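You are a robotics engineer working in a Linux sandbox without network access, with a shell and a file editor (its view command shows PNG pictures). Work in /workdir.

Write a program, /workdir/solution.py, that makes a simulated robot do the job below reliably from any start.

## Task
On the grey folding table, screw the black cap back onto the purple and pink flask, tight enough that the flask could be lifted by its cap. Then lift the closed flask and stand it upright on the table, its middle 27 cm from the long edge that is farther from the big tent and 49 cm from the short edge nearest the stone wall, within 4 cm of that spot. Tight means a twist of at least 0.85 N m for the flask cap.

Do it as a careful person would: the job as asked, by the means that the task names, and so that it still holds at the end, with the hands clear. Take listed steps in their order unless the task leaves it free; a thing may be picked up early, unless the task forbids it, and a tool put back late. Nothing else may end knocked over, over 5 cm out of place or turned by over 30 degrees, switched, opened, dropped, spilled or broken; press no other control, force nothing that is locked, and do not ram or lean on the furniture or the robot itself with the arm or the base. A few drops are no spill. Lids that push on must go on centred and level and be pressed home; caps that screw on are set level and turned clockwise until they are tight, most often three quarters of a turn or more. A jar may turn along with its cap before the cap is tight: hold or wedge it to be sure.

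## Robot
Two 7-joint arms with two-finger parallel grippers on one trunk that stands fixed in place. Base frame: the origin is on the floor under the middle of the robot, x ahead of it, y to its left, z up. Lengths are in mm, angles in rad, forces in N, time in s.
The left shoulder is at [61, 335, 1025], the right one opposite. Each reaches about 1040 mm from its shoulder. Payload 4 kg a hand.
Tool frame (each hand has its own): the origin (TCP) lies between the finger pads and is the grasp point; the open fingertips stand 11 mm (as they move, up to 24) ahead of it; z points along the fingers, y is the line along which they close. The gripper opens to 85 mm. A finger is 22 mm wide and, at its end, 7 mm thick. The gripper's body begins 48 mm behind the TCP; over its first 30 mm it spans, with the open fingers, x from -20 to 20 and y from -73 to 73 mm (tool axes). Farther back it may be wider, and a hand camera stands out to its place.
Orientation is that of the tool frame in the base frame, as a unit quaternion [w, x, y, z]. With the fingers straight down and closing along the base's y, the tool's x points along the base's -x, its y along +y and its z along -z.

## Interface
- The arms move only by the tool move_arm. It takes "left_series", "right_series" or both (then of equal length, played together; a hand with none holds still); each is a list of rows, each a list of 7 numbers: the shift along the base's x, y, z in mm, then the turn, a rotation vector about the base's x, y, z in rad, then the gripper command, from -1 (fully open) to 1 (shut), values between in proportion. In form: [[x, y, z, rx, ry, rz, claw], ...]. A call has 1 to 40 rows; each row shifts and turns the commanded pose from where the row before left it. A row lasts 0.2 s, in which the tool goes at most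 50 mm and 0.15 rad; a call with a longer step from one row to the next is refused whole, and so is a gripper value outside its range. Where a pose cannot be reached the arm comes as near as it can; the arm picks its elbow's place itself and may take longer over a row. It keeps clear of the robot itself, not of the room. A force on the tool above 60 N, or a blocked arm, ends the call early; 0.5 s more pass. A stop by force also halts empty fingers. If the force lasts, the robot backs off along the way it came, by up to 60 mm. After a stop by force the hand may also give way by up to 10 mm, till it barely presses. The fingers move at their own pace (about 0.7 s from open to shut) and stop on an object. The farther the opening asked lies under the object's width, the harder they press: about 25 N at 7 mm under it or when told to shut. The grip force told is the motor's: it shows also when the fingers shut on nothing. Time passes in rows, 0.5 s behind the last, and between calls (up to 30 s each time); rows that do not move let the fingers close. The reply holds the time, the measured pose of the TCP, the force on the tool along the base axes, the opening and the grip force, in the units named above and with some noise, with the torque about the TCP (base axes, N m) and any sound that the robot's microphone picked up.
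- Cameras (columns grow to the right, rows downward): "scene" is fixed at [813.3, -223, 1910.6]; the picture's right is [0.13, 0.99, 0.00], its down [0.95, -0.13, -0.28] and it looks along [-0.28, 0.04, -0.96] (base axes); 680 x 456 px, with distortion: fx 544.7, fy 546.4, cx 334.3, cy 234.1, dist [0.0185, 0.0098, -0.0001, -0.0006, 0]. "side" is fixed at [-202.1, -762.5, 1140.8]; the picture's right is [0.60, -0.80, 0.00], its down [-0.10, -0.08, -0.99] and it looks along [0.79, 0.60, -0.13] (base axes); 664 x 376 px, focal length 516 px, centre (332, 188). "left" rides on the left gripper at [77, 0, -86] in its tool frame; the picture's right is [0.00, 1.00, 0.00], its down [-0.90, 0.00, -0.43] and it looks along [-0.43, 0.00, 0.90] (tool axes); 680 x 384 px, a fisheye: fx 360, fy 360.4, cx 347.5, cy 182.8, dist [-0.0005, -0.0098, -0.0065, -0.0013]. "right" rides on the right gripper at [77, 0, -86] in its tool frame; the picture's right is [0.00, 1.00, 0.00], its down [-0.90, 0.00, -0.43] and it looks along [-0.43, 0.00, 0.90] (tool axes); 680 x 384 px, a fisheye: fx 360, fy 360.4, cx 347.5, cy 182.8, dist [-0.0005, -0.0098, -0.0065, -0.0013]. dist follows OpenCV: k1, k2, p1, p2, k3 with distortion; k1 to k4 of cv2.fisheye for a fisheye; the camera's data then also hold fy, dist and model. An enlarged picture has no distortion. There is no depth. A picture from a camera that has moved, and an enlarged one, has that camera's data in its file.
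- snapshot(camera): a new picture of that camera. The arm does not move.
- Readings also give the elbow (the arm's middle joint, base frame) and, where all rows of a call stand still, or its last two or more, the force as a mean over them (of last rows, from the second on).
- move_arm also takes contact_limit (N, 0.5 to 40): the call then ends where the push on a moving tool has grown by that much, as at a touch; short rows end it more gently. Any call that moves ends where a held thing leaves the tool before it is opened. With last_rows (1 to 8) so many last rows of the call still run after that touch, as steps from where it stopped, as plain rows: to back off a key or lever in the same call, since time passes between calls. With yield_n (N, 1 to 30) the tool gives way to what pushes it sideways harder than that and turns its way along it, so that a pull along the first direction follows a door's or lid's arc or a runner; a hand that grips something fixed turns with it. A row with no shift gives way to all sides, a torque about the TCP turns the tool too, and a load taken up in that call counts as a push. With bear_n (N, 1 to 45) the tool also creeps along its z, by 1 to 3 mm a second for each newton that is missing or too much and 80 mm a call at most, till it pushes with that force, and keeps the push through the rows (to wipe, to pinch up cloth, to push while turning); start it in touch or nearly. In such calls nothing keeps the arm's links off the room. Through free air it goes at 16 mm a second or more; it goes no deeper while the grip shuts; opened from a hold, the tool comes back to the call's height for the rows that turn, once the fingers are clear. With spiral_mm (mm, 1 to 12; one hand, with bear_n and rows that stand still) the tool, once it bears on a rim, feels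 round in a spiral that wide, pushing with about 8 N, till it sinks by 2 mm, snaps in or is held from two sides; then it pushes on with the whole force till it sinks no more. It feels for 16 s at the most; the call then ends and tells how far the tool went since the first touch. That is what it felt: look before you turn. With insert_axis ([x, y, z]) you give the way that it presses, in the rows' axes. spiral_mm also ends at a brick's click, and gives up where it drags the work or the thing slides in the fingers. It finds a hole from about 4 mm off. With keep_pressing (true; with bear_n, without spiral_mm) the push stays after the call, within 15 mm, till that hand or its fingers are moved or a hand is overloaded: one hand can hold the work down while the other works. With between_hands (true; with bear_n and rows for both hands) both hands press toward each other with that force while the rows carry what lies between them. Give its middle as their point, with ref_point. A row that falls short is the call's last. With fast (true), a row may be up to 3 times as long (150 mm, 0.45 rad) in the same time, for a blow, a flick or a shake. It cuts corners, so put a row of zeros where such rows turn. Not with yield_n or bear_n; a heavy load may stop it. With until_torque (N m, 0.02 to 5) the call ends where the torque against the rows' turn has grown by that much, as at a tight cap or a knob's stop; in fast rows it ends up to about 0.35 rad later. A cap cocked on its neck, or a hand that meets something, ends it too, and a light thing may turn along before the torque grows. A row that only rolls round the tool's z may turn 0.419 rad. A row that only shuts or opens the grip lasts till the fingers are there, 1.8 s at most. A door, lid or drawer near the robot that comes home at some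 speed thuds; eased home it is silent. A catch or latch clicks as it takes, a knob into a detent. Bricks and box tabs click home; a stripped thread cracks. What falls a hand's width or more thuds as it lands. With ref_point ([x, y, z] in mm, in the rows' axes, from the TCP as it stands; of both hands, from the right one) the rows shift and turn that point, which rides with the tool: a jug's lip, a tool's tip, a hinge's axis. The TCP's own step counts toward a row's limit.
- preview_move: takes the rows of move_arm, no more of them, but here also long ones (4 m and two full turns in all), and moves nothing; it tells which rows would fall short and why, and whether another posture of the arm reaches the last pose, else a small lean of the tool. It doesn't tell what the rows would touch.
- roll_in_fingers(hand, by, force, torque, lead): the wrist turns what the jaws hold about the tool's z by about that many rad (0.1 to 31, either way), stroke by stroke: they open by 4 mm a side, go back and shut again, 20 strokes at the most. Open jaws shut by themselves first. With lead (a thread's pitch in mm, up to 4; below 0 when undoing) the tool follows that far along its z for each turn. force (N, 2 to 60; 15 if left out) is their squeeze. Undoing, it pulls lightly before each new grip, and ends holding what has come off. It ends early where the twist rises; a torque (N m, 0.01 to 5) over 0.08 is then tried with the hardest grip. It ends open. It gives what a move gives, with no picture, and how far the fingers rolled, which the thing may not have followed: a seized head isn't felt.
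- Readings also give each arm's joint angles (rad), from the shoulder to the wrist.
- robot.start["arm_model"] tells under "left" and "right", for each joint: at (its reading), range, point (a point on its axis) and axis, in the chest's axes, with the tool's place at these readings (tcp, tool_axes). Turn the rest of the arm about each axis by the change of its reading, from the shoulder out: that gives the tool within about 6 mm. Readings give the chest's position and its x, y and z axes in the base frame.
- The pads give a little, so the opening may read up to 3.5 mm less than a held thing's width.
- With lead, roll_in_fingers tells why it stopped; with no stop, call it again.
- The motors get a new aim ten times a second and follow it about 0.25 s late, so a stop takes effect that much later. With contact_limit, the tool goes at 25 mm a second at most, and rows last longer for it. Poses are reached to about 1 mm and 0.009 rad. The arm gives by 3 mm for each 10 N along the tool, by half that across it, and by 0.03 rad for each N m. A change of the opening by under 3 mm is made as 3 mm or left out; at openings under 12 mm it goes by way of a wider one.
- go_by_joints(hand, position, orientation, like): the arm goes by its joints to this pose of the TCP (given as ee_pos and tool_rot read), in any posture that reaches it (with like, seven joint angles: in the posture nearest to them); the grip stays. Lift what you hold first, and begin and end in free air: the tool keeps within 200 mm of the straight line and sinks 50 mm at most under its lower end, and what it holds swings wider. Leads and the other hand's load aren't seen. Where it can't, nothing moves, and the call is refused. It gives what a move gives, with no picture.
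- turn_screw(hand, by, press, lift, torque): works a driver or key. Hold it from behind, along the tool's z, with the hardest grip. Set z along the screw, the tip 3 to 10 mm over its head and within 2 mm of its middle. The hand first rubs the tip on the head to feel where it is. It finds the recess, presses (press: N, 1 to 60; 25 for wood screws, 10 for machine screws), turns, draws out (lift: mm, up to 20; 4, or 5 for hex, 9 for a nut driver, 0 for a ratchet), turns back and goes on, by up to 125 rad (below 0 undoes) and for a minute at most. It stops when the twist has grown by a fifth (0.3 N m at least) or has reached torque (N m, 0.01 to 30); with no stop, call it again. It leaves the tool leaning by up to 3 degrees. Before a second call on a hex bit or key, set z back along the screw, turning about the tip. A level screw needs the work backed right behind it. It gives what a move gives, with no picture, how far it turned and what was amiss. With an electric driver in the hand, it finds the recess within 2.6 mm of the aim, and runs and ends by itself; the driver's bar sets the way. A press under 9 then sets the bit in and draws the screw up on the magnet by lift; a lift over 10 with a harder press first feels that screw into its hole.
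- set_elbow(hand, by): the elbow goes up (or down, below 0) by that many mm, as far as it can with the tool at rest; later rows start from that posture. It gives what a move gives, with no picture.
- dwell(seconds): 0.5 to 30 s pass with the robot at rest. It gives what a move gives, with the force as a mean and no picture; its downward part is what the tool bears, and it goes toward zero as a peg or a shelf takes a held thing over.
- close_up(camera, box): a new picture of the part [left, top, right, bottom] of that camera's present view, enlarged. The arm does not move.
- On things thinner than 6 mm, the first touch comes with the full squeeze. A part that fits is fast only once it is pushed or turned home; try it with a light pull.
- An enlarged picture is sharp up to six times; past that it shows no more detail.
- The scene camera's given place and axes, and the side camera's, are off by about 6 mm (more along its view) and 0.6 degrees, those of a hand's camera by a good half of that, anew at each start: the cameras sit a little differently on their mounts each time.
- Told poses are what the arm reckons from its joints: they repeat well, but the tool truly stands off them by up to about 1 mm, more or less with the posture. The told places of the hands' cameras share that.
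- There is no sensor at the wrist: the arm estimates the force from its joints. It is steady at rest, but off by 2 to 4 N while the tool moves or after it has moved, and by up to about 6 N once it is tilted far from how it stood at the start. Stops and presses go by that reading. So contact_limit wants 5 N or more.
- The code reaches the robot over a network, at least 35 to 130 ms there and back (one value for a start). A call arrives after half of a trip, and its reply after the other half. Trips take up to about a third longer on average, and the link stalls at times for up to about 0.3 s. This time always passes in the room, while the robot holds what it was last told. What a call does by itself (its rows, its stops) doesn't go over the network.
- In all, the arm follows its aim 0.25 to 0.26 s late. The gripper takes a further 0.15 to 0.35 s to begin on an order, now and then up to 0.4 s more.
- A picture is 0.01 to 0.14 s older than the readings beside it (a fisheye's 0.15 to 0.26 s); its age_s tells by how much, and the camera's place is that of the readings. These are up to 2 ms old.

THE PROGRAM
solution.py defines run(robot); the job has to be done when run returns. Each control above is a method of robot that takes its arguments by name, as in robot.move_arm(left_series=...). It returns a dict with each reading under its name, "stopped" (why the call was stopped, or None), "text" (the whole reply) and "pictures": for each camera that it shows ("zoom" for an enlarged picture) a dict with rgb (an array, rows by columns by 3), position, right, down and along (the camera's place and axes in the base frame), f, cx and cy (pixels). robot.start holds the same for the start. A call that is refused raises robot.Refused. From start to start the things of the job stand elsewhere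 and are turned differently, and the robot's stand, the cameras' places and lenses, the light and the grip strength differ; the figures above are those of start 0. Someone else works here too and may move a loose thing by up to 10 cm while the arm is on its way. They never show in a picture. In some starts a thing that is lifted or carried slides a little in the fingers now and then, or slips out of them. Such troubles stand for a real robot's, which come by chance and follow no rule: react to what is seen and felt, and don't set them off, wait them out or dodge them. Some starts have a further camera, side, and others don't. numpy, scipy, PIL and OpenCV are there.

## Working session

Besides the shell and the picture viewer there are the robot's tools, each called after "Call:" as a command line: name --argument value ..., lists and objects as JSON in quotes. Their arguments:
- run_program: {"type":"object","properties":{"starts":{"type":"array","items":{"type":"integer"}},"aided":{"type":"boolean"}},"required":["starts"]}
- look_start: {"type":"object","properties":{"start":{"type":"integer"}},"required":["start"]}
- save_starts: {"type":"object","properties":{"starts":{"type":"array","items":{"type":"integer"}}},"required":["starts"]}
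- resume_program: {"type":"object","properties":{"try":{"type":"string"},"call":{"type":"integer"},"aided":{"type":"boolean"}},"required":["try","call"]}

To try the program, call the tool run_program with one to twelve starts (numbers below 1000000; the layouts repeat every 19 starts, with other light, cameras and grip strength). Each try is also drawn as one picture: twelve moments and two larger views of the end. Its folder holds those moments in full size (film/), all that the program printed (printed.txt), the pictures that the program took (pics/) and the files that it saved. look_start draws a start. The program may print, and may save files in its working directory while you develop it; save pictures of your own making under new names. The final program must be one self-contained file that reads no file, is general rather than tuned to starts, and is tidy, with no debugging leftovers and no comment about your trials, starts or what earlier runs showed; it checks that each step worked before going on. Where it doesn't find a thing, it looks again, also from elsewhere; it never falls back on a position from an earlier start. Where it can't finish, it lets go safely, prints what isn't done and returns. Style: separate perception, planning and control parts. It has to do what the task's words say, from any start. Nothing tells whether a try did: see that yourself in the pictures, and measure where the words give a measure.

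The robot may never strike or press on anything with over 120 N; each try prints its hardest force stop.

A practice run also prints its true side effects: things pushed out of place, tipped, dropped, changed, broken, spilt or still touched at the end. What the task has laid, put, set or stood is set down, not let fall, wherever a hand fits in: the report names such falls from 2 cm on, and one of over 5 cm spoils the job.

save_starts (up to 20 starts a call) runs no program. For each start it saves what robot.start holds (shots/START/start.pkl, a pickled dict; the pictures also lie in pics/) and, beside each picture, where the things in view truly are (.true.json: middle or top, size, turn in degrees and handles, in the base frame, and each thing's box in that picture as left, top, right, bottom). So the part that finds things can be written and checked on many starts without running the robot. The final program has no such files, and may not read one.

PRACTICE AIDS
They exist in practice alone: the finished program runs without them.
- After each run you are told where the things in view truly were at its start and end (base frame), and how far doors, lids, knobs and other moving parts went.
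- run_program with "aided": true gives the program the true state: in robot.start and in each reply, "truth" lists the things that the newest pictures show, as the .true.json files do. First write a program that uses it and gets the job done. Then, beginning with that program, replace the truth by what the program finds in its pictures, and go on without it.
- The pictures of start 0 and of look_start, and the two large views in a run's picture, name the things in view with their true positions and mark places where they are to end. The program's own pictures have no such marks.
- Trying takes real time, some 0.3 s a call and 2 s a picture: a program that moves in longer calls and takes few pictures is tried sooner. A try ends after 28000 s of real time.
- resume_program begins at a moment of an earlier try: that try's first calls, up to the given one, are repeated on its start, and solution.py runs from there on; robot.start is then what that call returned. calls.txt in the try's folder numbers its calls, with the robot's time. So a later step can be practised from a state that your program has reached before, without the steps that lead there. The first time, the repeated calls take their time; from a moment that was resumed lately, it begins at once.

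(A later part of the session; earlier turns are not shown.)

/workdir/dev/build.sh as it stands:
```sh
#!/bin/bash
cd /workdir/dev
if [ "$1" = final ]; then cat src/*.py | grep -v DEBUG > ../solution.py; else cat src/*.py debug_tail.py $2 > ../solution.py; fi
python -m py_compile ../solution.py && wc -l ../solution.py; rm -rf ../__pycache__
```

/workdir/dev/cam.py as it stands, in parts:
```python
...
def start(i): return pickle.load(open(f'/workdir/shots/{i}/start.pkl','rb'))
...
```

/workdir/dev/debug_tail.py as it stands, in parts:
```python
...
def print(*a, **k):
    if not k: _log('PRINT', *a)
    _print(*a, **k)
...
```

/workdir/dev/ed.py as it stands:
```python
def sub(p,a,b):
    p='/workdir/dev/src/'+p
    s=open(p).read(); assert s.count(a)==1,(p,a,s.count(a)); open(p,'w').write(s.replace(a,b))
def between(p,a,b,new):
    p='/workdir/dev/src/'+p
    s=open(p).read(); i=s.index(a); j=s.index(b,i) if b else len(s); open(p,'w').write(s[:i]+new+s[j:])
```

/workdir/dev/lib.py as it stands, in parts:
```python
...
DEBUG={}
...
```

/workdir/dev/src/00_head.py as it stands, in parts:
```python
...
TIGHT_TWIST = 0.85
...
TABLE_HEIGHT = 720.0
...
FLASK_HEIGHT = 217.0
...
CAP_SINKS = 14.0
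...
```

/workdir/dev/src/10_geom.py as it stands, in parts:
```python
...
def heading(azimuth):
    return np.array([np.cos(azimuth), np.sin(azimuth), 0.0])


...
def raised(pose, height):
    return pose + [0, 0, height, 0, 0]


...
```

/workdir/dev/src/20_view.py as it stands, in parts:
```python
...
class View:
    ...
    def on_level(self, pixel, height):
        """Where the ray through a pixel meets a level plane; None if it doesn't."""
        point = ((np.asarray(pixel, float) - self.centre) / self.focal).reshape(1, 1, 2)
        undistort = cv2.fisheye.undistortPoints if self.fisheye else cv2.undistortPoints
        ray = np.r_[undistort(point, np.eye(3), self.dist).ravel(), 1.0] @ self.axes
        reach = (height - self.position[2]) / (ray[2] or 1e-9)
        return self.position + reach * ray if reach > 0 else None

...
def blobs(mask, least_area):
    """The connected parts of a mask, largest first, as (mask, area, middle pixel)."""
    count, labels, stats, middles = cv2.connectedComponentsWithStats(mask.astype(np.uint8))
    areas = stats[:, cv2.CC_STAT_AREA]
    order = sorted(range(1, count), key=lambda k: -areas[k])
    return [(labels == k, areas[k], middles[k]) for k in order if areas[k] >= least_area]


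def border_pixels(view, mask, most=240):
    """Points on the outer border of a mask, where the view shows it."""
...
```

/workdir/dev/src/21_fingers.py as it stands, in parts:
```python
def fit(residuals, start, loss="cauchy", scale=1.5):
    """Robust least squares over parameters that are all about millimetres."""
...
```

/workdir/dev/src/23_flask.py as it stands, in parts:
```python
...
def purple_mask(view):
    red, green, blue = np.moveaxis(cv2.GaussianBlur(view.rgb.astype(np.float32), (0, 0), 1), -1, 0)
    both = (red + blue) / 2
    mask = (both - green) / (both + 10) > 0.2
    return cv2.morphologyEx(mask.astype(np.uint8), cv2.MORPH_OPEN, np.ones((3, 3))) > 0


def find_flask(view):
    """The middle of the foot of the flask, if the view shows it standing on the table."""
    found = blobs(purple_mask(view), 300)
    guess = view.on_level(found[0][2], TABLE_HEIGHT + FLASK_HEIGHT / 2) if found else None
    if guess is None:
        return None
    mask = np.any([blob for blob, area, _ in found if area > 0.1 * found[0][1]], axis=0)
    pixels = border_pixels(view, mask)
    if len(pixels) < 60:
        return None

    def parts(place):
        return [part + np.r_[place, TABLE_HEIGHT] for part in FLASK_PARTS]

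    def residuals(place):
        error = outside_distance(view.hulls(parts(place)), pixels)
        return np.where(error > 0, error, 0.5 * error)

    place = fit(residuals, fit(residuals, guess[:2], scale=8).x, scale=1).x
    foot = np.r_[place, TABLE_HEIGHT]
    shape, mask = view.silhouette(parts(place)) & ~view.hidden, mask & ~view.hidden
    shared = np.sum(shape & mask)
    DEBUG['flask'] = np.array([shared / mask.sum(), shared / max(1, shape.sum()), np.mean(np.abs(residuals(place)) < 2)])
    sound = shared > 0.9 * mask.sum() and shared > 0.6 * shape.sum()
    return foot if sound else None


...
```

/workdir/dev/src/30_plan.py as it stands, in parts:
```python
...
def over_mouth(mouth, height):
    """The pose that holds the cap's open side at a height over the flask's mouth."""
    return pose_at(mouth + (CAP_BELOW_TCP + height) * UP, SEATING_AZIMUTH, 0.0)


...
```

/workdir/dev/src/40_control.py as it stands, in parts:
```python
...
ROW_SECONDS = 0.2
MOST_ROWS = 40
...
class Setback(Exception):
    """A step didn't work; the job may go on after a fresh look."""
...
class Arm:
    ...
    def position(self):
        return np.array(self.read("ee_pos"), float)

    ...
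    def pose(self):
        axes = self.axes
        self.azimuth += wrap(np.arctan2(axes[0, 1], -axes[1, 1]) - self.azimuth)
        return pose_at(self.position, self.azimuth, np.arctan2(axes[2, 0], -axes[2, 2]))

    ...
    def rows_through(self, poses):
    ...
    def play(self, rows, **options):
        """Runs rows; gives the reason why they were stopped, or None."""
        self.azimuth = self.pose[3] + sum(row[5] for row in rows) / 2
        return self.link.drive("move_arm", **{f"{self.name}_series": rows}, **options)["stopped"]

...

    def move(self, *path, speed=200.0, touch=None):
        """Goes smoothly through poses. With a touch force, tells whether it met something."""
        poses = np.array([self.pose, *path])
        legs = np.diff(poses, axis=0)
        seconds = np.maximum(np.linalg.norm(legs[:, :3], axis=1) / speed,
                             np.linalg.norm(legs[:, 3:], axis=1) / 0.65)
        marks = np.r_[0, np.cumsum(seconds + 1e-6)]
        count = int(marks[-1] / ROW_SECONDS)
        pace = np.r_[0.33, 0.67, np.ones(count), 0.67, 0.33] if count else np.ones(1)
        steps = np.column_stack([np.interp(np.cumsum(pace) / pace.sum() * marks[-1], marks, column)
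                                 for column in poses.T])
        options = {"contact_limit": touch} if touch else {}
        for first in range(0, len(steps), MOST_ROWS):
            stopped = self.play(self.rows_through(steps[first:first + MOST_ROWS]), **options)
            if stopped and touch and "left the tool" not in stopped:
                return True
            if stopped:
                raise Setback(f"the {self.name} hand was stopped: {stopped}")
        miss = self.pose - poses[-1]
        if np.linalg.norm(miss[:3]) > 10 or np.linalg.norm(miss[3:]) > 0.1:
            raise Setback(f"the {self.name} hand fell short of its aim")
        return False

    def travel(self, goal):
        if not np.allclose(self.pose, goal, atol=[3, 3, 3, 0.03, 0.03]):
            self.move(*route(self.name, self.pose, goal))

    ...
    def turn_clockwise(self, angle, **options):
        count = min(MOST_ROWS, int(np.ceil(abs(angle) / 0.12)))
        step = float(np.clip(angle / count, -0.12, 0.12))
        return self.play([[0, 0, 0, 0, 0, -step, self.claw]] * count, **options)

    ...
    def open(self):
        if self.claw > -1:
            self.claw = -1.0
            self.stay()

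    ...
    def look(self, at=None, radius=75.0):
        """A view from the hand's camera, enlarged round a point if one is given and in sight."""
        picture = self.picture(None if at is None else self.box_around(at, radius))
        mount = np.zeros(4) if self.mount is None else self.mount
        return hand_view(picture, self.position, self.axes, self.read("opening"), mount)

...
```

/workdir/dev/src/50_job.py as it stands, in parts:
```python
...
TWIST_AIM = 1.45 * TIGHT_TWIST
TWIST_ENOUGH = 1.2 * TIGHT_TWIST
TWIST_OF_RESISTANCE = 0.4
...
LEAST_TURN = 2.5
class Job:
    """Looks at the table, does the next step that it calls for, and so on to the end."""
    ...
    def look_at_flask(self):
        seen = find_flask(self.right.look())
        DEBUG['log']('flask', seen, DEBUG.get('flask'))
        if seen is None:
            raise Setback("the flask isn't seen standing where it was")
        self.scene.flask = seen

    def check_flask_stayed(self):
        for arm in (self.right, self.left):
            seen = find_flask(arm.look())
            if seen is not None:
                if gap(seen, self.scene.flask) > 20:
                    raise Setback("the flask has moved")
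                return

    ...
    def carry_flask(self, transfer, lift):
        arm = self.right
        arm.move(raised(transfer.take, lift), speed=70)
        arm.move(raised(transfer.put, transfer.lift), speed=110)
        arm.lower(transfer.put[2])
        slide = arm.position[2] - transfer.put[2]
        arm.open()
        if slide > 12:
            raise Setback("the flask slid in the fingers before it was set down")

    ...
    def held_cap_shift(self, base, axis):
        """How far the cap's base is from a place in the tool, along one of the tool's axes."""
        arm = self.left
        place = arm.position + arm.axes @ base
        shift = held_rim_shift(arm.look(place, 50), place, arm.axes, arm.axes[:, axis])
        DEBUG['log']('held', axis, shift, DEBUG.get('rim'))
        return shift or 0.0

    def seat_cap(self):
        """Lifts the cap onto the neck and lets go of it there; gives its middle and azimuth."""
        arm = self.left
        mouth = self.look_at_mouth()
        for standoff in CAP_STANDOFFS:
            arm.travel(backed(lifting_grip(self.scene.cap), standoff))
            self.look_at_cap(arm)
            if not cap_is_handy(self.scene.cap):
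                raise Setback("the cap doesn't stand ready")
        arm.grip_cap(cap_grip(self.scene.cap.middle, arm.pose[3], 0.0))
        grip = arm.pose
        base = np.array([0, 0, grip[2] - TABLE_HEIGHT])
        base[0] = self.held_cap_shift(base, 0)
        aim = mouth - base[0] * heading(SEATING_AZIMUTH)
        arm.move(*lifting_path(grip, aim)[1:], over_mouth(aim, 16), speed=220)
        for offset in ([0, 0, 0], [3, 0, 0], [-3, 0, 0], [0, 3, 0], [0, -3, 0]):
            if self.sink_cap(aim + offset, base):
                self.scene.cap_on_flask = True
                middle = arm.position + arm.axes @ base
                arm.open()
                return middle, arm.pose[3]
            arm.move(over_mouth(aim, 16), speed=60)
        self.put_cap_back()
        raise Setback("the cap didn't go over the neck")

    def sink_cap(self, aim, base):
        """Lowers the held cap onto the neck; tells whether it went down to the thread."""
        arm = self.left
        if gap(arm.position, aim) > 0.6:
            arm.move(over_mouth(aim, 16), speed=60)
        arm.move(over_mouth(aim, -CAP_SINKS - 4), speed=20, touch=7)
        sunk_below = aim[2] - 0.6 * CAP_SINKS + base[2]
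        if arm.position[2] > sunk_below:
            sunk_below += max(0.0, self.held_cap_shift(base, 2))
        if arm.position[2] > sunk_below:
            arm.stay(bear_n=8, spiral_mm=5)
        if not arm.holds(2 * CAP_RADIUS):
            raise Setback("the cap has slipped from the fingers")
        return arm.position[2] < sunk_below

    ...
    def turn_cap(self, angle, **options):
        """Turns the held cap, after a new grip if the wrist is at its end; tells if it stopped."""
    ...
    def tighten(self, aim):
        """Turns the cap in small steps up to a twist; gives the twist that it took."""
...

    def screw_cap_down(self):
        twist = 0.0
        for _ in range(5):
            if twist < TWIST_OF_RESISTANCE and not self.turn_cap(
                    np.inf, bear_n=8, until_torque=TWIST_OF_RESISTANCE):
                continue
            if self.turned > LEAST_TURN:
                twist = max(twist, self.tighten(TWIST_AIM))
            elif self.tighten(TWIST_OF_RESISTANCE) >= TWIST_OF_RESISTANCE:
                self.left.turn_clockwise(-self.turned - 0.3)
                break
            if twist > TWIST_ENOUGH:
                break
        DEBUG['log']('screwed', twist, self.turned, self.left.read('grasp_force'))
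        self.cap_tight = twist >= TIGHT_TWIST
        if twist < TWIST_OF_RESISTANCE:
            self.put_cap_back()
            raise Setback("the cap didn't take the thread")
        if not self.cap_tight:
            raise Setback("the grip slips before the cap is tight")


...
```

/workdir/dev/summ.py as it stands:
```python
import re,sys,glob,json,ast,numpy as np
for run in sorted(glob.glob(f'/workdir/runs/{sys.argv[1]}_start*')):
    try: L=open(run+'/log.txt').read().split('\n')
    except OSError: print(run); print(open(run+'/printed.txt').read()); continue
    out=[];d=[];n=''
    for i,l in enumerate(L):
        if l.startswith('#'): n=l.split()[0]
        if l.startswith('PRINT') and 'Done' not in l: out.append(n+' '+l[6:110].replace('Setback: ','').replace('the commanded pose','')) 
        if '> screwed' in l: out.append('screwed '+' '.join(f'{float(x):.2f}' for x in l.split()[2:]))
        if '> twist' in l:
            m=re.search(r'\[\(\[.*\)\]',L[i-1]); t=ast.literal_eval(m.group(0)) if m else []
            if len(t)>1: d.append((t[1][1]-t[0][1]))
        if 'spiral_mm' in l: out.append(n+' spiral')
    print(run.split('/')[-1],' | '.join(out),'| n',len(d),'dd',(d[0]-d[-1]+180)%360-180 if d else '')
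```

```bash
cd /workdir/dev; python summ.py 014; for s in 23 24 27; do echo == $s; grep -n -B7 -A7 "spiral_mm" ../runs/014_start$s/log.txt | cut -c1-330 | head -18; done
```

```text
014_start19 #50 the flask slid in the fingers before it was set down. | #86 spiral | screwed 1.23 4.62 37.90 | #123 the flask slid in the fingers before it was set down. | #150 clock 262.0 | n 4 dd 9.0
014_start20 #96 spiral | screwed 1.24 4.90 27.90 | #142 clock 258.8 | n 6 dd 9.0
014_start21 screwed 1.25 4.62 33.70 | #111 clock 195.3 | n 3 dd 6.0
014_start22 #73 spiral | screwed 0.99 10.42 25.90 | #229 clock 347.1 | n 55 dd 8.0
014_start23 #170 the left hand fell short of its aim. | screwed 1.02 14.94 23.80 | #343 clock 477.9 | n 99 dd 7.0
014_start24 #71 spiral | #73 the left hand fell short of its aim. | screwed 1.04 5.59 26.10 | #153 clock 266.3 | n 13 dd 8.0
014_start27 #74 spiral | screwed 1.38 4.96 42.20 | #124 clock 215.0 | n 8 dd 10.0
014_start28 screwed 1.25 4.54 35.00 | #108 clock 188.4 | n 3 dd 4.0
014_start29 #74 spiral | screwed 1.05 5.60 24.30 | #132 clock 224.4 | n 12 dd 10.0
014_start30 #52 the flask isn't seen standing where it was. | #88 spiral | screwed 1.32 4.84 44.30 | #132 clock 226.3 | n 5 dd 9.0
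014_start31 #70 the left hand was stopped: stopped in row 10 (left hand): the held thing left the tool; the com | screwed 1.02 9.21 26.70 | #279 clock 441.1 | n 46 dd 5.0
014_start32 screwed 1.25 5.42 38.30 | #135 clock 233.8 | n 17 dd 9.0
== 23
== 24
68-#65 close_up left [212, 107, 483, 378] [([652.0, 101.0, 828.0], 114.0, 0), ([672.0, 301.0, 747.0], -179.0, 0)]
69-   > held 0 -0.10000000000004938 0.2694423
70-#66 t=114.3 move_arm l [653.3   99.7  976.7    2.19  -0.  ] F [0.7, 0.2, -1.4] Mz 0.08 op 49.6 q7 -2.443  [([652.0, 101.0, 828.0], 114.0, 0), ([659.0, 92.0, 980.0], -55.0, 0)]
71-#67 t=115.1 move_arm l [653.6  101.   976.     2.21   0.  ] F [1.5, 0.3, -3.6] Mz 0.0 op 49.6 q7 -2.459  [([652.0, 101.0, 828.0], 114.0, 0), ([659.0, 94.0, 980.0], -54.0, 0)]
72-#68 t=117.3 move_arm l [653.2 100.7 960.2   2.2  -0. ] F [-1.9, -1.3, -1.4] Mz 0.06 op 49.6 q7 -2.442 {'contact_limit': 7} [([652.0, 101.0, 828.0], 114.0, 0), ([659.0, 93.0, 964.0], -55.0, 0)] stopped in row 8 (left hand): the force on the tool changed by as much as was asked; the commanded pose now lies on the row's line, as
73-#70 close_up left [212, 107, 483, 378] [([652.0, 101.0, 828.0], 114.0, 0), ([659.0, 93.0, 964.0], -55.0, 0)]
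74-   > held 2 -0.4000000000000483 0.48494548
75:#71 t=136.3 move_arm l [647.8  100.9  947.1    2.2   -0.02] F [7.2, -2.3, 7.1] Mz 0.09 op 49.6 q7 -2.433 {'bear_n': 8, 'spiral_mm': 5} [([650.0, 101.0, 829.0], 114.0, 1), ([653.0, 94.0, 951.0], -54.0, 1)] the left tool went since the first touch: [-5.1, 0.4, 0.5]
76-#72 t=138.8 move_arm l [649.6  101.   947.1    2.2   -0.02] F [-1.8, -0.2, -0.5] Mz -0.04 op 85.2 q7 -2.433  [([652.0, 100.0, 829.0], 113.0, 0), ([658.0, 93.0, 950.0], -55.0, 0)]
77-#73 t=140.3 move_arm l [641.9  102.2  946.2    2.2    0.02] F [0.5, 0.2, -0.4] Mz 0.06 op 85.2 q7 -2.442 {'contact_limit': 10} [([652.0, 100.0, 829.0], 113.0, 0), ([658.0, 93.0, 950.0], -55.0, 0)]
78-PRINT Setback: the left hand fell short of its aim.
79-#74 t=145.7 move_arm l [ 570.4   369.   1090.1     0.1     0.65] F [-1.4, 0.0, 1.6] Mz 0.06 op 85.2 q7 -0.03  [([652.0, 101.0, 829.0], 113.0, 0), ([658.0, 93.0, 950.0], -55.0, 0)]
80-#75 t=146.6 go_by_joints l [ 569.5   369.4  1090.      0.1     0.65] F [0.6, 0.2, 0.0] Mz 0.0 op 85.2 q7 -0.052  [([652.0, 101.0, 829.0], 113.0, 0), ([658.0, 93.0, 950.0], -55.0, 0)]
81-#76 t=148.0 move_arm r [651.5  100.2  817.6    0.9    1.47] F [-0.8, 1.7, 0.0] Mz -0.05 op 85.2 q7 0.361  [([652.0, 100.0, 828.0], 113.0, 0), ([658.0, 93.0, 950.0], -55.0, 0)]
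82-#77 t=153.1 move_arm r [ 559.9 -379.8 1120.6    0.5    1. ] F [-1.0, 1.4, 0.7] Mz -0.16 op 85.2 q7 -1.384  [([652.0, 100.0, 828.0], 113.0, 0), ([658.0, 93.0, 950.0], -55.0, 0)]
== 27
70-#68 close_up left [212, 105, 481, 375] [([652.0, 103.0, 829.0], 95.0, 0), ([671.0, 299.0, 747.0], -174.0, 0)]
71-   > held 0 0.0999999999999499 0.2768588
72-#69 t=122.1 move_arm l [651.4 104.2 976.2   2.2  -0. ] F [0.2, -0.3, 3.0] Mz 0.07 op 49.7 q7 -2.454  [([652.0, 103.0, 828.0], 96.0, 0), ([657.0, 96.0, 979.0], -53.0, 1)]
73-#70 t=122.9 move_arm l [651.9 103.5 976.4   2.2  -0. ] F [0.0, 1.5, 1.4] Mz 0.04 op 49.7 q7 -2.457  [([652.0, 103.0, 829.0], 96.0, 0), ([658.0, 96.0, 980.0], -53.0, 0)]
74-#71 t=125.2 move_arm l [651.5 103.  961.1   2.2  -0. ] F [0.2, 1.5, 3.6] Mz -0.02 op 49.7 q7 -2.454 {'contact_limit': 7} [([652.0, 103.0, 829.0], 96.0, 0), ([658.0, 95.0, 964.0], -53.0, 0)] stopped in row 8 (left hand): the force on the tool changed by as much as was asked; the commanded pose now lies on the row's line, as fa
75-#73 close_up left [212, 105, 482, 374] [([652.0, 103.0, 828.0], 96.0, 0), ([658.0, 95.0, 964.0], -53.0, 0)]
76-   > held 2 -0.20000000000004903 0.48463
77:#74 t=131.3 move_arm l [653.1 103.1 947.1   2.2   0. ] F [-0.6, 0.2, 2.1] Mz 0.03 op 49.7 q7 -2.45 {'bear_n': 8, 'spiral_mm': 5} [([653.0, 103.0, 829.0], 96.0, 0), ([659.0, 95.0, 950.0], -53.0, 0)] the left tool went since the first touch: [1.5, 0.3, -13.9] stopped in row 2 (left hand): it sank and bears again, or is held fro
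78-#75 t=132.9 move_arm l [653.1 103.1 947.    2.2   0. ] F [-0.4, 0.1, 2.1] Mz 0.0 op 85.3 q7 -2.45  [([653.0, 103.0, 829.0], 96.0, 0), ([659.0, 95.0, 950.0], -53.0, 0)]
79-#76 t=134.5 move_arm l [653.1 103.3 954.8   2.2   0. ] F [-0.5, 1.1, -1.2] Mz 0.0 op 85.3 q7 -2.452 {'contact_limit': 10} [([653.0, 103.0, 829.0], 96.0, 0), ([659.0, 95.0, 950.0], -53.0, 0)]
80-#77 t=136.1 move_arm l [653.4 102.5 946.    2.2   0. ] F [-0.1, -0.5, 2.6] Mz 0.01 op 85.3 q7 -2.452 {'contact_limit': 10} [([653.0, 103.0, 829.0], 96.0, 0), ([659.0, 95.0, 950.0], -53.0, 0)]
81-#78 t=138.4 move_arm l [652.8 103.  947.1   2.2  -0. ] F [-1.0, 0.8, 5.1] Mz 0.06 op 49.7 q7 -2.449  [([653.0, 103.0, 828.0], 96.0, 0), ([659.0, 95.0, 950.0], -53.0, 0)]
82-#80 t=148.5 move_arm l [653.   103.3  944.2   -2.13  -0.  ] F [-1.1, 1.8, 4.6] Mz -0.24 op 49.7 q7 1.574 {'bear_n': 8, 'until_torque': 0.4} [([653.0, 103.0, 829.0], 96.0, 0), ([658.0, 111.0, 947.0], 59.0, 0)] stopped in row 37 (left hand): the torque grew by the amount asked; the commanded pose is now the measured one
83-#81 t=149.3 move_arm l [653.3  103.1  944.1   -2.22  -0.  ] F [-1.3, -1.8, 0.4] Mz 0.65 op 49.7 q7 1.656  [([653.0, 102.0, 829.0], 94.0, 0), ([659.0, 110.0, 947.0], 54.0, 0)]
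84-   > twist [0.58 0.75] 4.418759515840575 [653.3 103.  944.1]
```

```bash
cd /workdir/dev; grep -n "until_torque\|twist\|screwed" ../runs/014_start23/log.txt | cut -c1-150 | head -24; grep -n "until_torque" -A8 ../runs/014_start23/log.txt | cut -c1-260 | head -12; sed -n '175,190p' ../runs/014_start23/calls.txt | cut -c1-120
```

```text
78:#76 t=140.0 move_arm l [650.1  100.9  944.2   -2.21   0.  ] F [-0.6, 1.1, 2.0] Mz -0.71 op 49.7 q7 1.63 {'bear_n': 8, 'until_torque': 0.4} [([650.0
80:   > twist [0.69 1.02] 4.484944951750357 [651.2 101.5 944.1]
82:   > twist [0.84 1.19] 4.580792297616904 [650.9 100.6 944.2]
84:   > twist [0.86 1.19] 4.634624301473826 [650.7 101.1 944.2]
86:   > twist [0.85 1.17] 4.6940900707533135 [650.8 101.1 944.3]
88:   > twist [0.8  1.06] 4.761118285481304 [650.8 101.  944.2]
90:   > twist [0.38 0.51] 4.842158849856871 [649.9 100.9 944.1]
92:   > twist [0.13 0.35] 4.96304388231745 [650.5 101.5 944. ]
94:   > twist [0.42 0.76] 5.0807635129920365 [650.5 100.6 944.4]
96:   > twist [0.89 1.09] 5.191213778164434 [652.3 101.5 944.4]
98:   > twist [0.51 0.78] 5.255356417903711 [651.9 101.  944.5]
100:   > twist [0.72 0.78] 5.37138598806424 [651.4 100.7 944.7]
102:   > twist [0.82 1.08] 5.481562755888113 [651.9  99.9 944.6]
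104:   > twist [0.69 0.93] 5.561992050103251 [650.8  99.4 945. ]
106:   > twist [0.46 0.66] 5.666940582827269 [650.3  99.2 944.8]
113:   > twist [0.57 0.48] 5.765000870834026 [651.2  96.9 944.3]
115:   > twist [0.19 0.  ] 5.89262155974797 [650.8  96.  944.4]
117:   > twist [0.9  0.72] 5.995107244732953 [651.   96.2 944.3]
119:   > twist [0.81 0.46] 6.103960468908301 [650.7  95.8 944.3]
121:   > twist [0.48 0.35] 6.225837654582296 [651.5  97.1 944.2]
123:   > twist [0.35 0.16] 6.352885647416997 [651.4  96.1 944.2]
125:   > twist [0.98 1.05] 6.4523992340570775 [651.5  96.3 944.3]
127:   > twist [0.87 0.78] 6.514588572688714 [650.4  96.  944.1]
129:   > twist [0.77 0.58] 6.622241700738909 [650.5  96.4 944.5]
78:#76 t=140.0 move_arm l [650.1  100.9  944.2   -2.21   0.  ] F [-0.6, 1.1, 2.0] Mz -0.71 op 49.7 q7 1.63 {'bear_n': 8, 'until_torque': 0.4} [([650.0, 102.0, 829.0], 129.0, 0), ([656.0, 109.0, 947.0], 54.0, 0)] stopped in row 39 (left hand): the torque grew b
79-#77 t=140.8 move_arm l [651.3  101.6  944.1   -2.28   0.  ] F [-0.7, 0.3, 0.6] Mz 0.84 op 49.7 q7 1.7  [([652.0, 103.0, 829.0], 125.0, 0), ([658.0, 110.0, 947.0], 50.0, 0)]
80-   > twist [0.69 1.02] 4.484944951750357 [651.2 101.5 944.1]
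81-#79 t=142.7 move_arm l [651.   100.4  944.1   -2.38   0.  ] F [0.1, -0.8, 0.6] Mz 0.95 op 49.7 q7 1.787  [([651.0, 101.0, 829.0], 123.0, 0), ([658.0, 108.0, 947.0], 45.0, 0)]
82-   > twist [0.84 1.19] 4.580792297616904 [650.9 100.6 944.2]
83-#81 t=144.6 move_arm l [650.9  101.2  944.1   -2.43   0.  ] F [-0.8, -1.1, -0.2] Mz 1.09 op 49.7 q7 1.84  [([651.0, 101.0, 829.0], 123.0, 0), ([657.0, 108.0, 948.0], 44.0, 0)]
84-   > twist [0.86 1.19] 4.634624301473826 [650.7 101.1 944.2]
85-#83 t=146.6 move_arm l [650.9  101.1  944.3   -2.49   0.  ] F [2.1, -0.1, 1.0] Mz 1.09 op 49.7 q7 1.895  [([651.0, 101.0, 829.0], 122.0, 0), ([657.0, 107.0, 948.0], 43.0, 0)]
86-   > twist [0.85 1.17] 4.6940900707533135 [650.8 101.1 944.3]
--
198:#197 t=301.5 move_arm l [659.7  115.1  942.9    0.32   0.  ] F [-0.3, 0.9, 0.7] Mz -0.25 op 49.7 q7 -0.674 {'bear_n': 8, 'until_torque': 0.4} [([659.0, 115.0, 828.0], -77.0, 0), ([650.0, 112.0, 947.0], -159.0, 0)] stopped in row 3 (left hand): the torque g
199-#198 t=302.5 move_arm l [659.7  113.3  943.3    0.23  -0.  ] F [-0.4, -1.2, 0.5] Mz 0.86 op 49.7 q7 -0.595  [([658.0, 113.0, 829.0], -82.0, 0), ([649.0, 111.0, 947.0], -164.0, 0)]
175 266.9 s go_by_joints
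176 268.1 s dwell
177 268.2 s snapshot
178 268.3 s snapshot
179 268.5 s preview_move
180 272.7 s move_arm
181 273.8 s dwell
182 273.9 s snapshot
183 274.1 s preview_move
184 276.1 s move_arm
185 277.2 s dwell
186 277.3 s snapshot
187 279.6 s move_arm
188 281.5 s move_arm
189 286.4 s move_arm
190 287.5 s dwell
```

```bash
cd /workdir; cp solution.py dev/solution_run014.py; cat > solution.py <<'E'
import numpy as np
def run(robot):
    def show(tag, r):
        print(tag, r['clock'], 'F', r['left_grasp_force'], r['right_grasp_force'], 'M', r['left_moment'][2], r['right_moment'][2], 'op', r['left_opening'], r['left_joint angles'][6],
              [(t['name'][-8:], t['yaw']) for t in r.get('truth', []) if 'flask' in t['name']], [l[:300] for l in r['text'].split('\n') if not l.startswith(('clock','left_','right_','chest'))])
    show('start', robot.start)
    show('snap', robot.snapshot(camera='left') | {k: v for k, v in robot.start.items() if k.startswith(('left_', 'right_', 'clock'))})
    r = robot.roll_in_fingers(hand='left', by=1.0, force=60, torque=1.3, lead=4)
    show('roll', r)
    r = robot.move_arm(left_series=[[0,0,0,0,0,0,-1]]*2)
    show('open', r)
    r = robot.roll_in_fingers(hand='left', by=1.0, force=60, torque=1.3)
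    show('roll', r)
    r = robot.move_arm(left_series=[[0,0,0,0,0,0,-1]]*2)
    show('open', r)
E
```

```text
(no output)
```

Call:
resume_program --try "014_start23" --call 83 --aided true

```text
start 23: the program ran to its end; ended at 175 s after 5 calls; force stops 0; side effects: flask is still touched; picture: runs/015_start23/film.png
truly, at the start (base frame, mm): drinking flask middle [558.0, -87.0, 828.0], turned 127.0 degrees; grey folding table top [877.0, -49.0, 720.0], turned -180.0 degrees
truly, at the end (base frame, mm): drinking flask middle [645.0, 94.0, 829.0], turned 48.0 degrees; grey folding table top [877.0, -49.0, 720.0], turned 180.0 degrees; flask cap middle [653.0, 90.0, 947.0], turned -32.0 degrees; grey folding table middle [877.0, -49.0, 359.0], turned 180.0 degrees
start 146.6 F 24.2 23.8 M 1.09 -1.74 op 49.7 1.895 [('ng flask', 122.0), ('lask cap', 43.0)] ["left joints allow a turn about the tool's z of: [1.222, -5.411]"]
snap 146.6 F 24.2 23.8 M 1.09 -1.74 op 49.7 1.895 [('ng flask', 122.0), ('lask cap', 43.0)] ['taken']
roll 163.2 F 0.1 23.9 M -0.05 -0.71 op 73.7 1.785 [('ng flask', 99.0), ('lask cap', 20.0)] ['fingers rolled: 0.995', 'strokes: 2']
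open 165.1 F 0.1 24.1 M -0.05 -0.71 op 85.2 1.785 [('ng flask', 99.0), ('lask cap', 20.0)] ["left joints allow a turn about the tool's z of: [1.396, -5.236]"]
roll 173.6 F 0.0 24.0 M -0.12 -0.73 op 73.7 2.751 [('ng flask', 48.0), ('lask cap', -32.0)] ['fingers rolled: 0.995', 'strokes: 1']
open 175.0 F 0.1 23.9 M -0.14 -0.73 op 85.2 2.751 [('ng flask', 48.0), ('lask cap', -32.0)] ["left joints allow a turn about the tool's z of: [0.349, -6.283]"]
```

```bash
cd /workdir/dev; cat > e20.py <<'E'
from ed import *
between('40_control.py', '    def move(self, *path', '    def travel(', '''    def glide(self, path, speed, touch):
        """Plays a path with a gentle start and end; tells whether it ended at a touch."""
        poses = np.array([self.pose, *path])
        legs = np.diff(poses, axis=0)
        seconds = np.maximum(np.linalg.norm(legs[:, :3], axis=1) / speed,
                             np.linalg.norm(legs[:, 3:], axis=1) / 0.65)
        marks = np.r_[0, np.cumsum(seconds + 1e-6)]
        count = int(marks[-1] / ROW_SECONDS)
        pace = np.r_[0.33, 0.67, np.ones(count), 0.67, 0.33] if count else np.ones(1)
        steps = np.column_stack([np.interp(np.cumsum(pace) / pace.sum() * marks[-1], marks, column)
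                                 for column in poses.T])
        options = {"contact_limit": touch} if touch else {}
        for first in range(0, len(steps), MOST_ROWS):
            stopped = self.play(self.rows_through(steps[first:first + MOST_ROWS]), **options)
            if stopped and touch and "left the tool" not in stopped:
                return True
            if stopped:
                raise Setback(f"the {self.name} hand was stopped: {stopped}")
        return False

    def move(self, *path, speed=200.0, touch=None):
        """Goes through poses, and once more to the last one if it missed that by a little.

        With a touch force, tells whether it met something.
        """
        goal = path[-1]
        met = self.glide(path, speed, touch)
        if not met and 3 < np.linalg.norm(self.position - goal[:3]) < 25:
            met = self.glide([goal], min(speed, 50), touch)
        miss = self.pose - goal
        if not met and (np.linalg.norm(miss[:3]) > 10 or np.linalg.norm(miss[3:]) > 0.1):
            raise Setback(f"the {self.name} hand fell short of its aim")
        return met

''')
sub('50_job.py', '''        arm.move(over_mouth(aim, -CAP_SINKS - 4), speed=20, touch=7)
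        sunk_below = aim[2] - 0.6 * CAP_SINKS + base[2]
        if arm.position[2] > sunk_below:
            sunk_below += max(0.0, self.held_cap_shift(base, 2))
''', '''        sunk_below = aim[2] - 0.6 * CAP_SINKS + base[2]
        for touch in (7, 12):
            if arm.position[2] > sunk_below:
                arm.move(over_mouth(aim, -CAP_SINKS - 4), speed=20, touch=touch)
        if arm.position[2] > sunk_below:
            sunk_below += max(0.0, self.held_cap_shift(base, 2))
''')
sub('50_job.py', '''                middle = arm.position + arm.axes @ base
                arm.open()
                return middle, arm.pose[3]
''', '''                middle = arm.position + arm.axes @ base
                arm.open()
                return np.clip(middle, mouth + offset - 2, mouth + offset + 2), arm.pose[3]
''')
sub('50_job.py', 'TWIST_ENOUGH = 1.2 * TIGHT_TWIST', 'TWIST_ENOUGH = 1.15 * TIGHT_TWIST')
between('50_job.py', '    def screw_cap_down(self):', '        DEBUG[\'log\'](\'screwed\'', '''    def screw_cap_down(self):
        twist, tightenings = 0.0, 0
        for _ in range(6):
            if twist < TWIST_OF_RESISTANCE and not self.turn_cap(
                    np.inf, bear_n=8, until_torque=TWIST_OF_RESISTANCE):
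                continue
            if self.turned > LEAST_TURN:
                twist = max(twist, self.tighten(TWIST_AIM))
                tightenings += twist >= TWIST_OF_RESISTANCE
            elif self.tighten(TWIST_OF_RESISTANCE) >= TWIST_OF_RESISTANCE:
                self.left.turn_clockwise(-self.turned - 0.3)
                break
            if twist > TWIST_ENOUGH or tightenings == 3:
                break
''')
between('23_flask.py', 'def find_flask(view):', '    def parts(place):', '''def find_flask(view, expected=None):
    """The middle of the foot of the flask, if the view shows it standing on the table."""
    found = blobs(purple_mask(view), 300)
    if not found:
        return None
    mask = np.any([blob for blob, area, _ in found if area > 0.1 * found[0][1]], axis=0)
    pixels = border_pixels(view, mask)
    behind_blob = view.on_level(found[0][2], TABLE_HEIGHT + FLASK_HEIGHT / 2)
    guesses = [guess[:2] for guess in (behind_blob, expected) if guess is not None]
    if len(pixels) < 60 or not guesses:
        return None

''')
sub('23_flask.py', '''    place = fit(residuals, fit(residuals, guess[:2], scale=8).x, scale=1).x
''', '''    rough = min((fit(residuals, guess, scale=8) for guess in guesses), key=lambda f: f.cost)
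    place = fit(residuals, rough.x, scale=1).x
''')
sub('50_job.py', 'seen = find_flask(self.right.look())', 'seen = find_flask(self.right.look(), self.scene.flask)')
sub('50_job.py', 'seen = find_flask(arm.look())', 'seen = find_flask(arm.look(), self.scene.flask)')
sub('50_job.py', '''        slide = arm.position[2] - transfer.put[2]
        arm.open()
''', '''        slide = arm.position[2] - transfer.put[2]
        arm.open()
        self.scene.flask = np.r_[transfer.put[:2], TABLE_HEIGHT]
''')
E
python e20.py && ./build.sh dev; cat t14.py; grep -n "slid" -B8 ../runs/014_start19/log.txt | cut -c1-250
```

```text
1462 ../solution.py
from lib import *
ims=[]
for f in sys.argv[1:]:
    v,p=jview('/workdir/runs/'+f)
    im=v.rgb[:,:,::-1].copy(); m=purple_mask(v); print(find_flask(v),DEBUG.get('flask'))
    ims.append(np.hstack([im,np.where(m[...,None],(0,255,255),im//2).astype(np.uint8)]))
cv2.imwrite('o.png',np.vstack(ims))
46-#44 snapshot right  [([733.0, -288.0, 828.0], 122.0, 0), ([671.0, 299.0, 747.0], -174.0, 0)]
47-   > flask [ 731.92 -288.72  720.  ] [1.   0.97 0.83]
48-#45 t=72.8 move_arm r [ 732.4  -287.7   817.2     0.9     1.47] F [-1.5, 0.8, -0.6] Mz -0.31 op 85.1 q7 -0.34  [([733.0, -288.0, 828.0], 122.0, 0), ([671.0, 299.0, 747.0], -174.0, 0)]
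49-#46 t=74.8 move_arm r [ 732.1  -288.3   817.8     0.9     1.47] F [-1.2, 1.4, -1.4] Mz -0.42 op 73.9 q7 -0.342  [([733.0, -288.0, 828.0], 122.0, 0), ([671.0, 299.0, 747.0], -174.0, 0)]
50-#47 t=77.2 move_arm r [ 731.7  -288.8   844.5     0.9     1.47] F [-0.4, -0.1, 1.9] Mz -0.25 op 73.9 q7 -0.365  [([732.0, -289.0, 828.0], 125.0, 0), ([671.0, 299.0, 747.0], -174.0, 0)]
51-#48 t=82.2 move_arm r [650.5   98.4  844.6    0.89   1.47] F [-0.1, -3.2, 4.4] Mz -0.34 op 73.9 q7 0.545  [([650.0, 99.0, 829.0], 125.0, 0), ([671.0, 299.0, 747.0], -174.0, 0)]
52-#49 t=83.5 move_arm r [650.1   98.9  844.5    0.9    1.47] F [-0.4, -1.9, -1.0] Mz -0.13 op 73.9 q7 0.539 {'contact_limit': 6} [([649.0, 99.0, 829.0], 125.0, 0), ([671.0, 299.0, 747.0], -174.0, 0)] stopped in row 4 (right hand): the force on the t
53-#50 t=85.3 move_arm r [649.8   98.7  844.5    0.9    1.47] F [-0.3, -0.4, -0.6] Mz -0.2 op 85.1 q7 0.539  [([649.0, 99.0, 828.0], 125.0, 0), ([671.0, 299.0, 747.0], -174.0, 0)]
54:PRINT Setback: the flask slid in the fingers before it was set down.
--
121-#117 snapshot right  [([648.0, 98.0, 828.0], 127.0, 0), ([655.0, 105.0, 947.0], 44.0, 0)]
122-   > flask [647.4   97.52 720.  ] [1.   0.97 0.85]
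123-#118 t=204.6 move_arm r [647.9   97.8  818.1    0.9    1.47] F [-0.7, -0.2, -0.1] Mz -0.23 op 85.1 q7 0.298  [([648.0, 98.0, 828.0], 127.0, 0), ([655.0, 105.0, 947.0], 44.0, 0)]
124-#119 t=206.6 move_arm r [647.8   97.3  817.9    0.9    1.47] F [-0.1, 0.1, 0.0] Mz -0.29 op 73.3 q7 0.298  [([648.0, 98.0, 828.0], 127.0, 0), ([655.0, 105.0, 947.0], 44.0, 0)]
125-#120 t=208.8 move_arm r [647.1   96.9  876.6    0.9    1.47] F [0.8, 0.9, -6.9] Mz -0.29 op 73.3 q7 0.281  [([647.0, 98.0, 856.0], 129.0, 1), ([653.0, 104.0, 974.0], 46.0, 1)]
126-#121 t=211.4 move_arm r [747.1  202.2  849.3    0.9    1.48] F [-3.4, -0.7, 2.0] Mz -0.54 op 73.3 q7 0.129  [([747.0, 203.0, 829.0], 129.0, 0), ([754.0, 210.0, 947.0], 46.0, 0)]
127-#122 t=212.8 move_arm r [747.   202.1  849.2    0.91   1.48] F [-1.2, 1.2, -2.7] Mz -0.54 op 73.3 q7 0.119 {'contact_limit': 6} [([747.0, 203.0, 829.0], 129.0, 0), ([753.0, 210.0, 947.0], 46.0, 0)] stopped in row 4 (right hand): the force on the 
128-#123 t=214.6 move_arm r [747.   202.1  849.3    0.91   1.48] F [-1.6, 1.2, -0.8] Mz -0.54 op 84.8 q7 0.119  [([747.0, 203.0, 828.0], 129.0, 0), ([753.0, 210.0, 947.0], 46.0, 0)]
129:PRINT Setback: the flask slid in the fingers before it was set down.
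```

```bash
cd /workdir/dev; python t14.py 014_start30/v052_right.png; cat > drop_tail.py <<'E'

_shift = Job.held_cap_shift
def _held(self, base, axis):
    if not getattr(self, '_dropped', False):
        self._dropped = True
        rng = np.random.default_rng()
        arm = self.left
        p = arm.pose
        goal = raised(p, rng.uniform(120, 250)); goal[1] -= rng.uniform(0, 60)
        arm.move(raised(p, 100), goal)
        axis_ = heading(rng.uniform(0, 6.28)) * 0.11
        n = int(rng.integers(3, 8))
        arm.play([[0, 0, 0, *axis_.tolist(), 1]] * n)
        arm.open()
        arm.play([[0, 0, 0, *(-axis_).tolist(), -1]] * n)
        raise Setback('forced drop')
    return _shift(self, base, axis)
Job.held_cap_shift = _held
E
./build.sh dev drop_tail.py
```

```text
None [0.6  0.98 0.28]
1480 ../solution.py
```

Call:
run_program --starts '[33,34,35,36,37,38,39,40,41,42,43,44]' --aided true

```text
start 33: the program ran to its end; ended at 445 s after 251 calls; force stops 0; side effects: flask/cap tipped; picture: runs/016_start33/film.png
truly, at the start (base frame, mm): drinking flask middle [881.0, -87.0, 828.0], turned 112.0 degrees; grey folding table top [927.0, -49.0, 720.0], turned 180.0 degrees
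truly, at the end (base frame, mm): drinking flask middle [684.0, -275.0, 828.0], turned 105.0 degrees; grey folding table top [927.0, -49.0, 720.0], turned 180.0 degrees; flask cap middle [646.0, 177.0, 735.0], turned 177.0 degrees
Setback: the flask slid in the fingers before it was set down.
Setback: forced drop.
Setback: the flask slid in the fingers before it was set down.
Setback: the cap isn't where it was.
Setback: the cap isn't where it was.
Setback: the cap isn't where it was.
Setback: the cap isn't where it was.
Setback: the cap isn't where it was.
Setback: the cap isn't where it was.
Setback: the cap isn't where it was.
Not done: the cap isn't screwed tight and the flask isn't on its spot.
clock 444.9

start 34: the program ran to its end; ended at 459 s after 274 calls; force stops 0; side effects: flask/cap tipped; picture: runs/016_start34/film.png
truly, at the start (base frame, mm): drinking flask middle [678.0, -155.0, 828.0], turned 79.0 degrees; grey folding table top [877.0, 1.0, 720.0], turned -180.0 degrees
truly, at the end (base frame, mm): drinking flask middle [647.0, 103.0, 828.0], turned 78.0 degrees; grey folding table top [877.0, 1.0, 720.0], turned 180.0 degrees; flask cap middle [644.0, 319.0, 735.0], turned -169.0 degrees
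Setback: forced drop.
Setback: the cap isn't where it was.
Setback: the cap isn't where it was.
Setback: the cap isn't where it was.
Setback: the cap isn't where it was.
Setback: the cap isn't where it was.
Setback: the cap isn't where it was.
Setback: the cap isn't where it was.
Setback: the cap isn't where it was.
Setback: the cap isn't where it was.
Not done: the cap isn't screwed tight and the flask isn't on its spot.
clock 459.4

start 35: the program ran to its end; ended at 525 s after 328 calls; force stops 0; side effects: none; picture: runs/016_start35/film.png
truly, at the start (base frame, mm): drinking flask middle [743.0, -144.0, 828.0], turned -141.0 degrees; grey folding table top [877.0, 1.0, 720.0], turned 180.0 degrees
truly, at the end (base frame, mm): drinking flask middle [745.0, 199.0, 828.0], turned 159.0 degrees; grey folding table top [877.0, 1.0, 720.0], turned 180.0 degrees; flask cap middle [754.0, 196.0, 947.0], turned -14.0 degrees
Setback: the left hand was stopped: stopped in row 8 (left hand): the held thing left the tool; the commanded pose is now the measured one.
Setback: the left hand was stopped: stopped in row 8 (left hand): the held thing left the tool; the commanded pose is now the measured one.
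Setback: forced drop.
Setback: the cap didn't take the thread.
Done: the cap is tight and the flask stands on its spot.
clock 524.9

start 36: the program ran to its end; ended at 157 s after 104 calls; force stops 0; side effects: flask is still touched; picture: runs/016_start36/film.png
truly, at the start (base frame, mm): drinking flask middle [613.0, -75.0, 828.0], turned -114.0 degrees; grey folding table top [927.0, 1.0, 720.0], turned 180.0 degrees
truly, at the end (base frame, mm): drinking flask middle [605.0, -420.0, 1103.0], turned -158.0 degrees; grey folding table top [927.0, 1.0, 720.0], turned 180.0 degrees; flask cap middle [698.0, 343.0, 747.0], turned 84.0 degrees
Setback: the left hand was stopped: stopped in row 6 (left hand): the held thing left the tool; the commanded pose is now the measured one.
Setback: forced drop.
Setback: move_arm was refused: row 1 steps farther than a row can; nothing moved.
Setback: move_arm was refused: row 1 steps farther than a row can; nothing moved.
Setback: move_arm was refused: row 1 steps farther than a row can; nothing moved.
Setback: move_arm was refused: row 1 steps farther than a row can; nothing moved.
Setback: move_arm was refused: row 1 steps farther than a row can; nothing moved.
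Setback: move_arm was refused: row 1 steps farther than a row can; nothing moved.
Setback: move_arm was refused: row 1 steps farther than a row can; nothing moved.
Setback: move_arm was refused: row 1 steps farther than a row can; nothing moved.
Not done: the cap isn't screwed tight and the flask isn't on its spot.
clock 156.8

start 37: the program ran to its end; ended at 477 s after 272 calls; force stops 0; side effects: flask/cap tipped; picture: runs/016_start37/film.png
truly, at the start (base frame, mm): drinking flask middle [636.0, -115.0, 828.0], turned -2.0 degrees; grey folding table top [877.0, 1.0, 720.0], turned 180.0 degrees
truly, at the end (base frame, mm): drinking flask middle [651.0, 103.0, 828.0], turned -1.0 degrees; grey folding table top [877.0, 1.0, 720.0], turned 180.0 degrees; flask cap middle [641.0, 312.0, 735.0], turned -177.0 degrees
Setback: forced drop.
Setback: the cap isn't where it was.
Setback: the cap isn't where it was.
Setback: the cap isn't where it was.
Setback: the cap isn't where it was.
Setback: the cap isn't where it was.
Setback: the cap isn't where it was.
Setback: the cap isn't where it was.
Setback: the cap isn't where it was.
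Setback: the cap isn't where it was.
Not done: the cap isn't screwed tight and the flask isn't on its spot.
clock 476.8

start 38: the program ran to its end; ended at 537 s after 328 calls; force stops 0; side effects: flask/cap tipped; picture: runs/016_start38/film.png
truly, at the start (base frame, mm): drinking flask middle [733.0, -288.0, 828.0], turned 122.0 degrees; grey folding table top [877.0, 1.0, 720.0], turned 180.0 degrees
truly, at the end (base frame, mm): drinking flask middle [650.0, 101.0, 828.0], turned 122.0 degrees; grey folding table top [877.0, 1.0, 720.0], turned 180.0 degrees; flask cap middle [665.0, 290.0, 735.0], turned -147.0 degrees
Setback: forced drop.
Setback: the cap wasn't found.
Setback: the cap isn't where it was.
Setback: the cap isn't where it was.
Setback: the cap isn't where it was.
Setback: the cap isn't where it was.
Setback: the cap isn't where it was.
Setback: the cap isn't where it was.
Setback: the cap isn't where it was.
Setback: the cap isn't where it was.
Not done: the cap isn't screwed tight and the flask isn't on its spot.
clock 536.8

start 39: the program ran to its end; ended at 521 s after 313 calls; force stops 0; side effects: flask/cap tipped; picture: runs/016_start39/film.png
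truly, at the start (base frame, mm): drinking flask middle [600.0, -26.0, 828.0], turned -139.0 degrees; grey folding table top [927.0, 1.0, 720.0], turned 180.0 degrees
truly, at the end (base frame, mm): drinking flask middle [652.0, 100.0, 828.0], turned -139.0 degrees; grey folding table top [927.0, 1.0, 720.0], turned 180.0 degrees; flask cap middle [609.0, 331.0, 735.0], turned -113.0 degrees
Setback: forced drop.
Setback: the cap isn't where it was.
Setback: the cap isn't where it was.
Setback: the cap isn't where it was.
Setback: the cap isn't where it was.
Setback: the cap isn't where it was.
Setback: the cap isn't where it was.
Setback: the cap isn't where it was.
Setback: the cap isn't where it was.
Setback: the cap isn't where it was.
Not done: the cap isn't screwed tight and the flask isn't on its spot.
clock 520.6

start 40: the program ran to its end; ended at 324 s after 180 calls; force stops 0; side effects: none; picture: runs/016_start40/film.png
truly, at the start (base frame, mm): drinking flask middle [732.0, -251.0, 828.0], turned -48.0 degrees; grey folding table top [877.0, 1.0, 720.0], turned 180.0 degrees
truly, at the end (base frame, mm): drinking flask middle [753.0, 202.0, 828.0], turned -53.0 degrees; grey folding table top [877.0, 1.0, 720.0], turned 180.0 degrees; flask cap middle [746.0, 196.0, 947.0], turned -141.0 degrees
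Setback: forced drop.
Done: the cap is tight and the flask stands on its spot.
clock 324.1

start 41: the program ran to its end; ended at 328 s after 190 calls; force stops 0; side effects: none; picture: runs/016_start41/film.png
truly, at the start (base frame, mm): drinking flask middle [603.0, -163.0, 828.0], turned -167.0 degrees; grey folding table top [877.0, -49.0, 720.0], turned 180.0 degrees
truly, at the end (base frame, mm): drinking flask middle [750.0, 154.0, 828.0], turned 137.0 degrees; grey folding table top [877.0, -49.0, 720.0], turned 180.0 degrees; flask cap middle [759.0, 152.0, 947.0], turned -14.0 degrees
Setback: the flask slid in the fingers before it was set down.
Setback: forced drop.
Done: the cap is tight and the flask stands on its spot.
clock 327.5

start 42: the program ran to its end; ended at 444 s after 251 calls; force stops 0; side effects: none; picture: runs/016_start42/film.png
truly, at the start (base frame, mm): drinking flask middle [558.0, -87.0, 828.0], turned 127.0 degrees; grey folding table top [877.0, -49.0, 720.0], turned 180.0 degrees
truly, at the end (base frame, mm): drinking flask middle [749.0, 150.0, 828.0], turned 75.0 degrees; grey folding table top [877.0, -49.0, 720.0], turned 180.0 degrees; flask cap middle [759.0, 148.0, 947.0], turned -8.0 degrees
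Setback: forced drop.
Done: the cap is tight and the flask stands on its spot.
clock 443.6

start 43: the program ran to its end; ended at 357 s after 215 calls; force stops 0; side effects: none; picture: runs/016_start43/film.png
truly, at the start (base frame, mm): drinking flask middle [734.0, -88.0, 828.0], turned 114.0 degrees; grey folding table top [877.0, 51.0, 720.0], turned 180.0 degrees
truly, at the end (base frame, mm): drinking flask middle [751.0, 253.0, 828.0], turned -78.0 degrees; grey folding table top [877.0, 51.0, 720.0], turned 180.0 degrees; flask cap middle [743.0, 248.0, 947.0], turned -143.0 degrees
Setback: forced drop.
Done: the cap is tight and the flask stands on its spot.
clock 356.3

start 44: the program ran to its end; ended at 129 s after 81 calls; force stops 0; side effects: flask/cap tipped; flask is still touched; picture: runs/016_start44/film.png
truly, at the start (base frame, mm): drinking flask middle [545.0, -42.0, 828.0], turned -26.0 degrees; grey folding table top [877.0, 51.0, 720.0], turned 180.0 degrees
truly, at the end (base frame, mm): drinking flask middle [701.0, -379.0, 1108.0], turned -28.0 degrees; grey folding table top [877.0, 51.0, 720.0], turned 180.0 degrees; flask cap middle [630.0, 226.0, 740.0], turned 165.0 degrees; grey folding table middle [877.0, 51.0, 359.0], turned 180.0 degrees; tissue pack middle [881.0, -495.0, 732.0], turned -132.0 degrees
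Setback: forced drop.
Setback: move_arm was refused: row 1 steps farther than a row can; nothing moved.
Setback: move_arm was refused: row 1 steps farther than a row can; nothing moved.
Setback: move_arm was refused: row 1 steps farther than a row can; nothing moved.
Setback: move_arm was refused: row 1 steps farther than a row can; nothing moved.
Setback: move_arm was refused: row 1 steps farther than a row can; nothing moved.
Setback: move_arm was refused: row 1 steps farther than a row can; nothing moved.
Setback: move_arm was refused: row 1 steps farther than a row can; nothing moved.
Setback: move_arm was refused: row 1 steps farther than a row can; nothing moved.
Setback: move_arm was refused: row 1 steps farther than a row can; nothing moved.
Setback: move_arm was refused: row 1 steps farther than a row can; nothing moved.
Setback: move_arm was refused: row 1 steps farther than a row can; nothing moved.
Not done: the cap isn't screwed tight and the flask isn't on its spot.
clock 128.4
```

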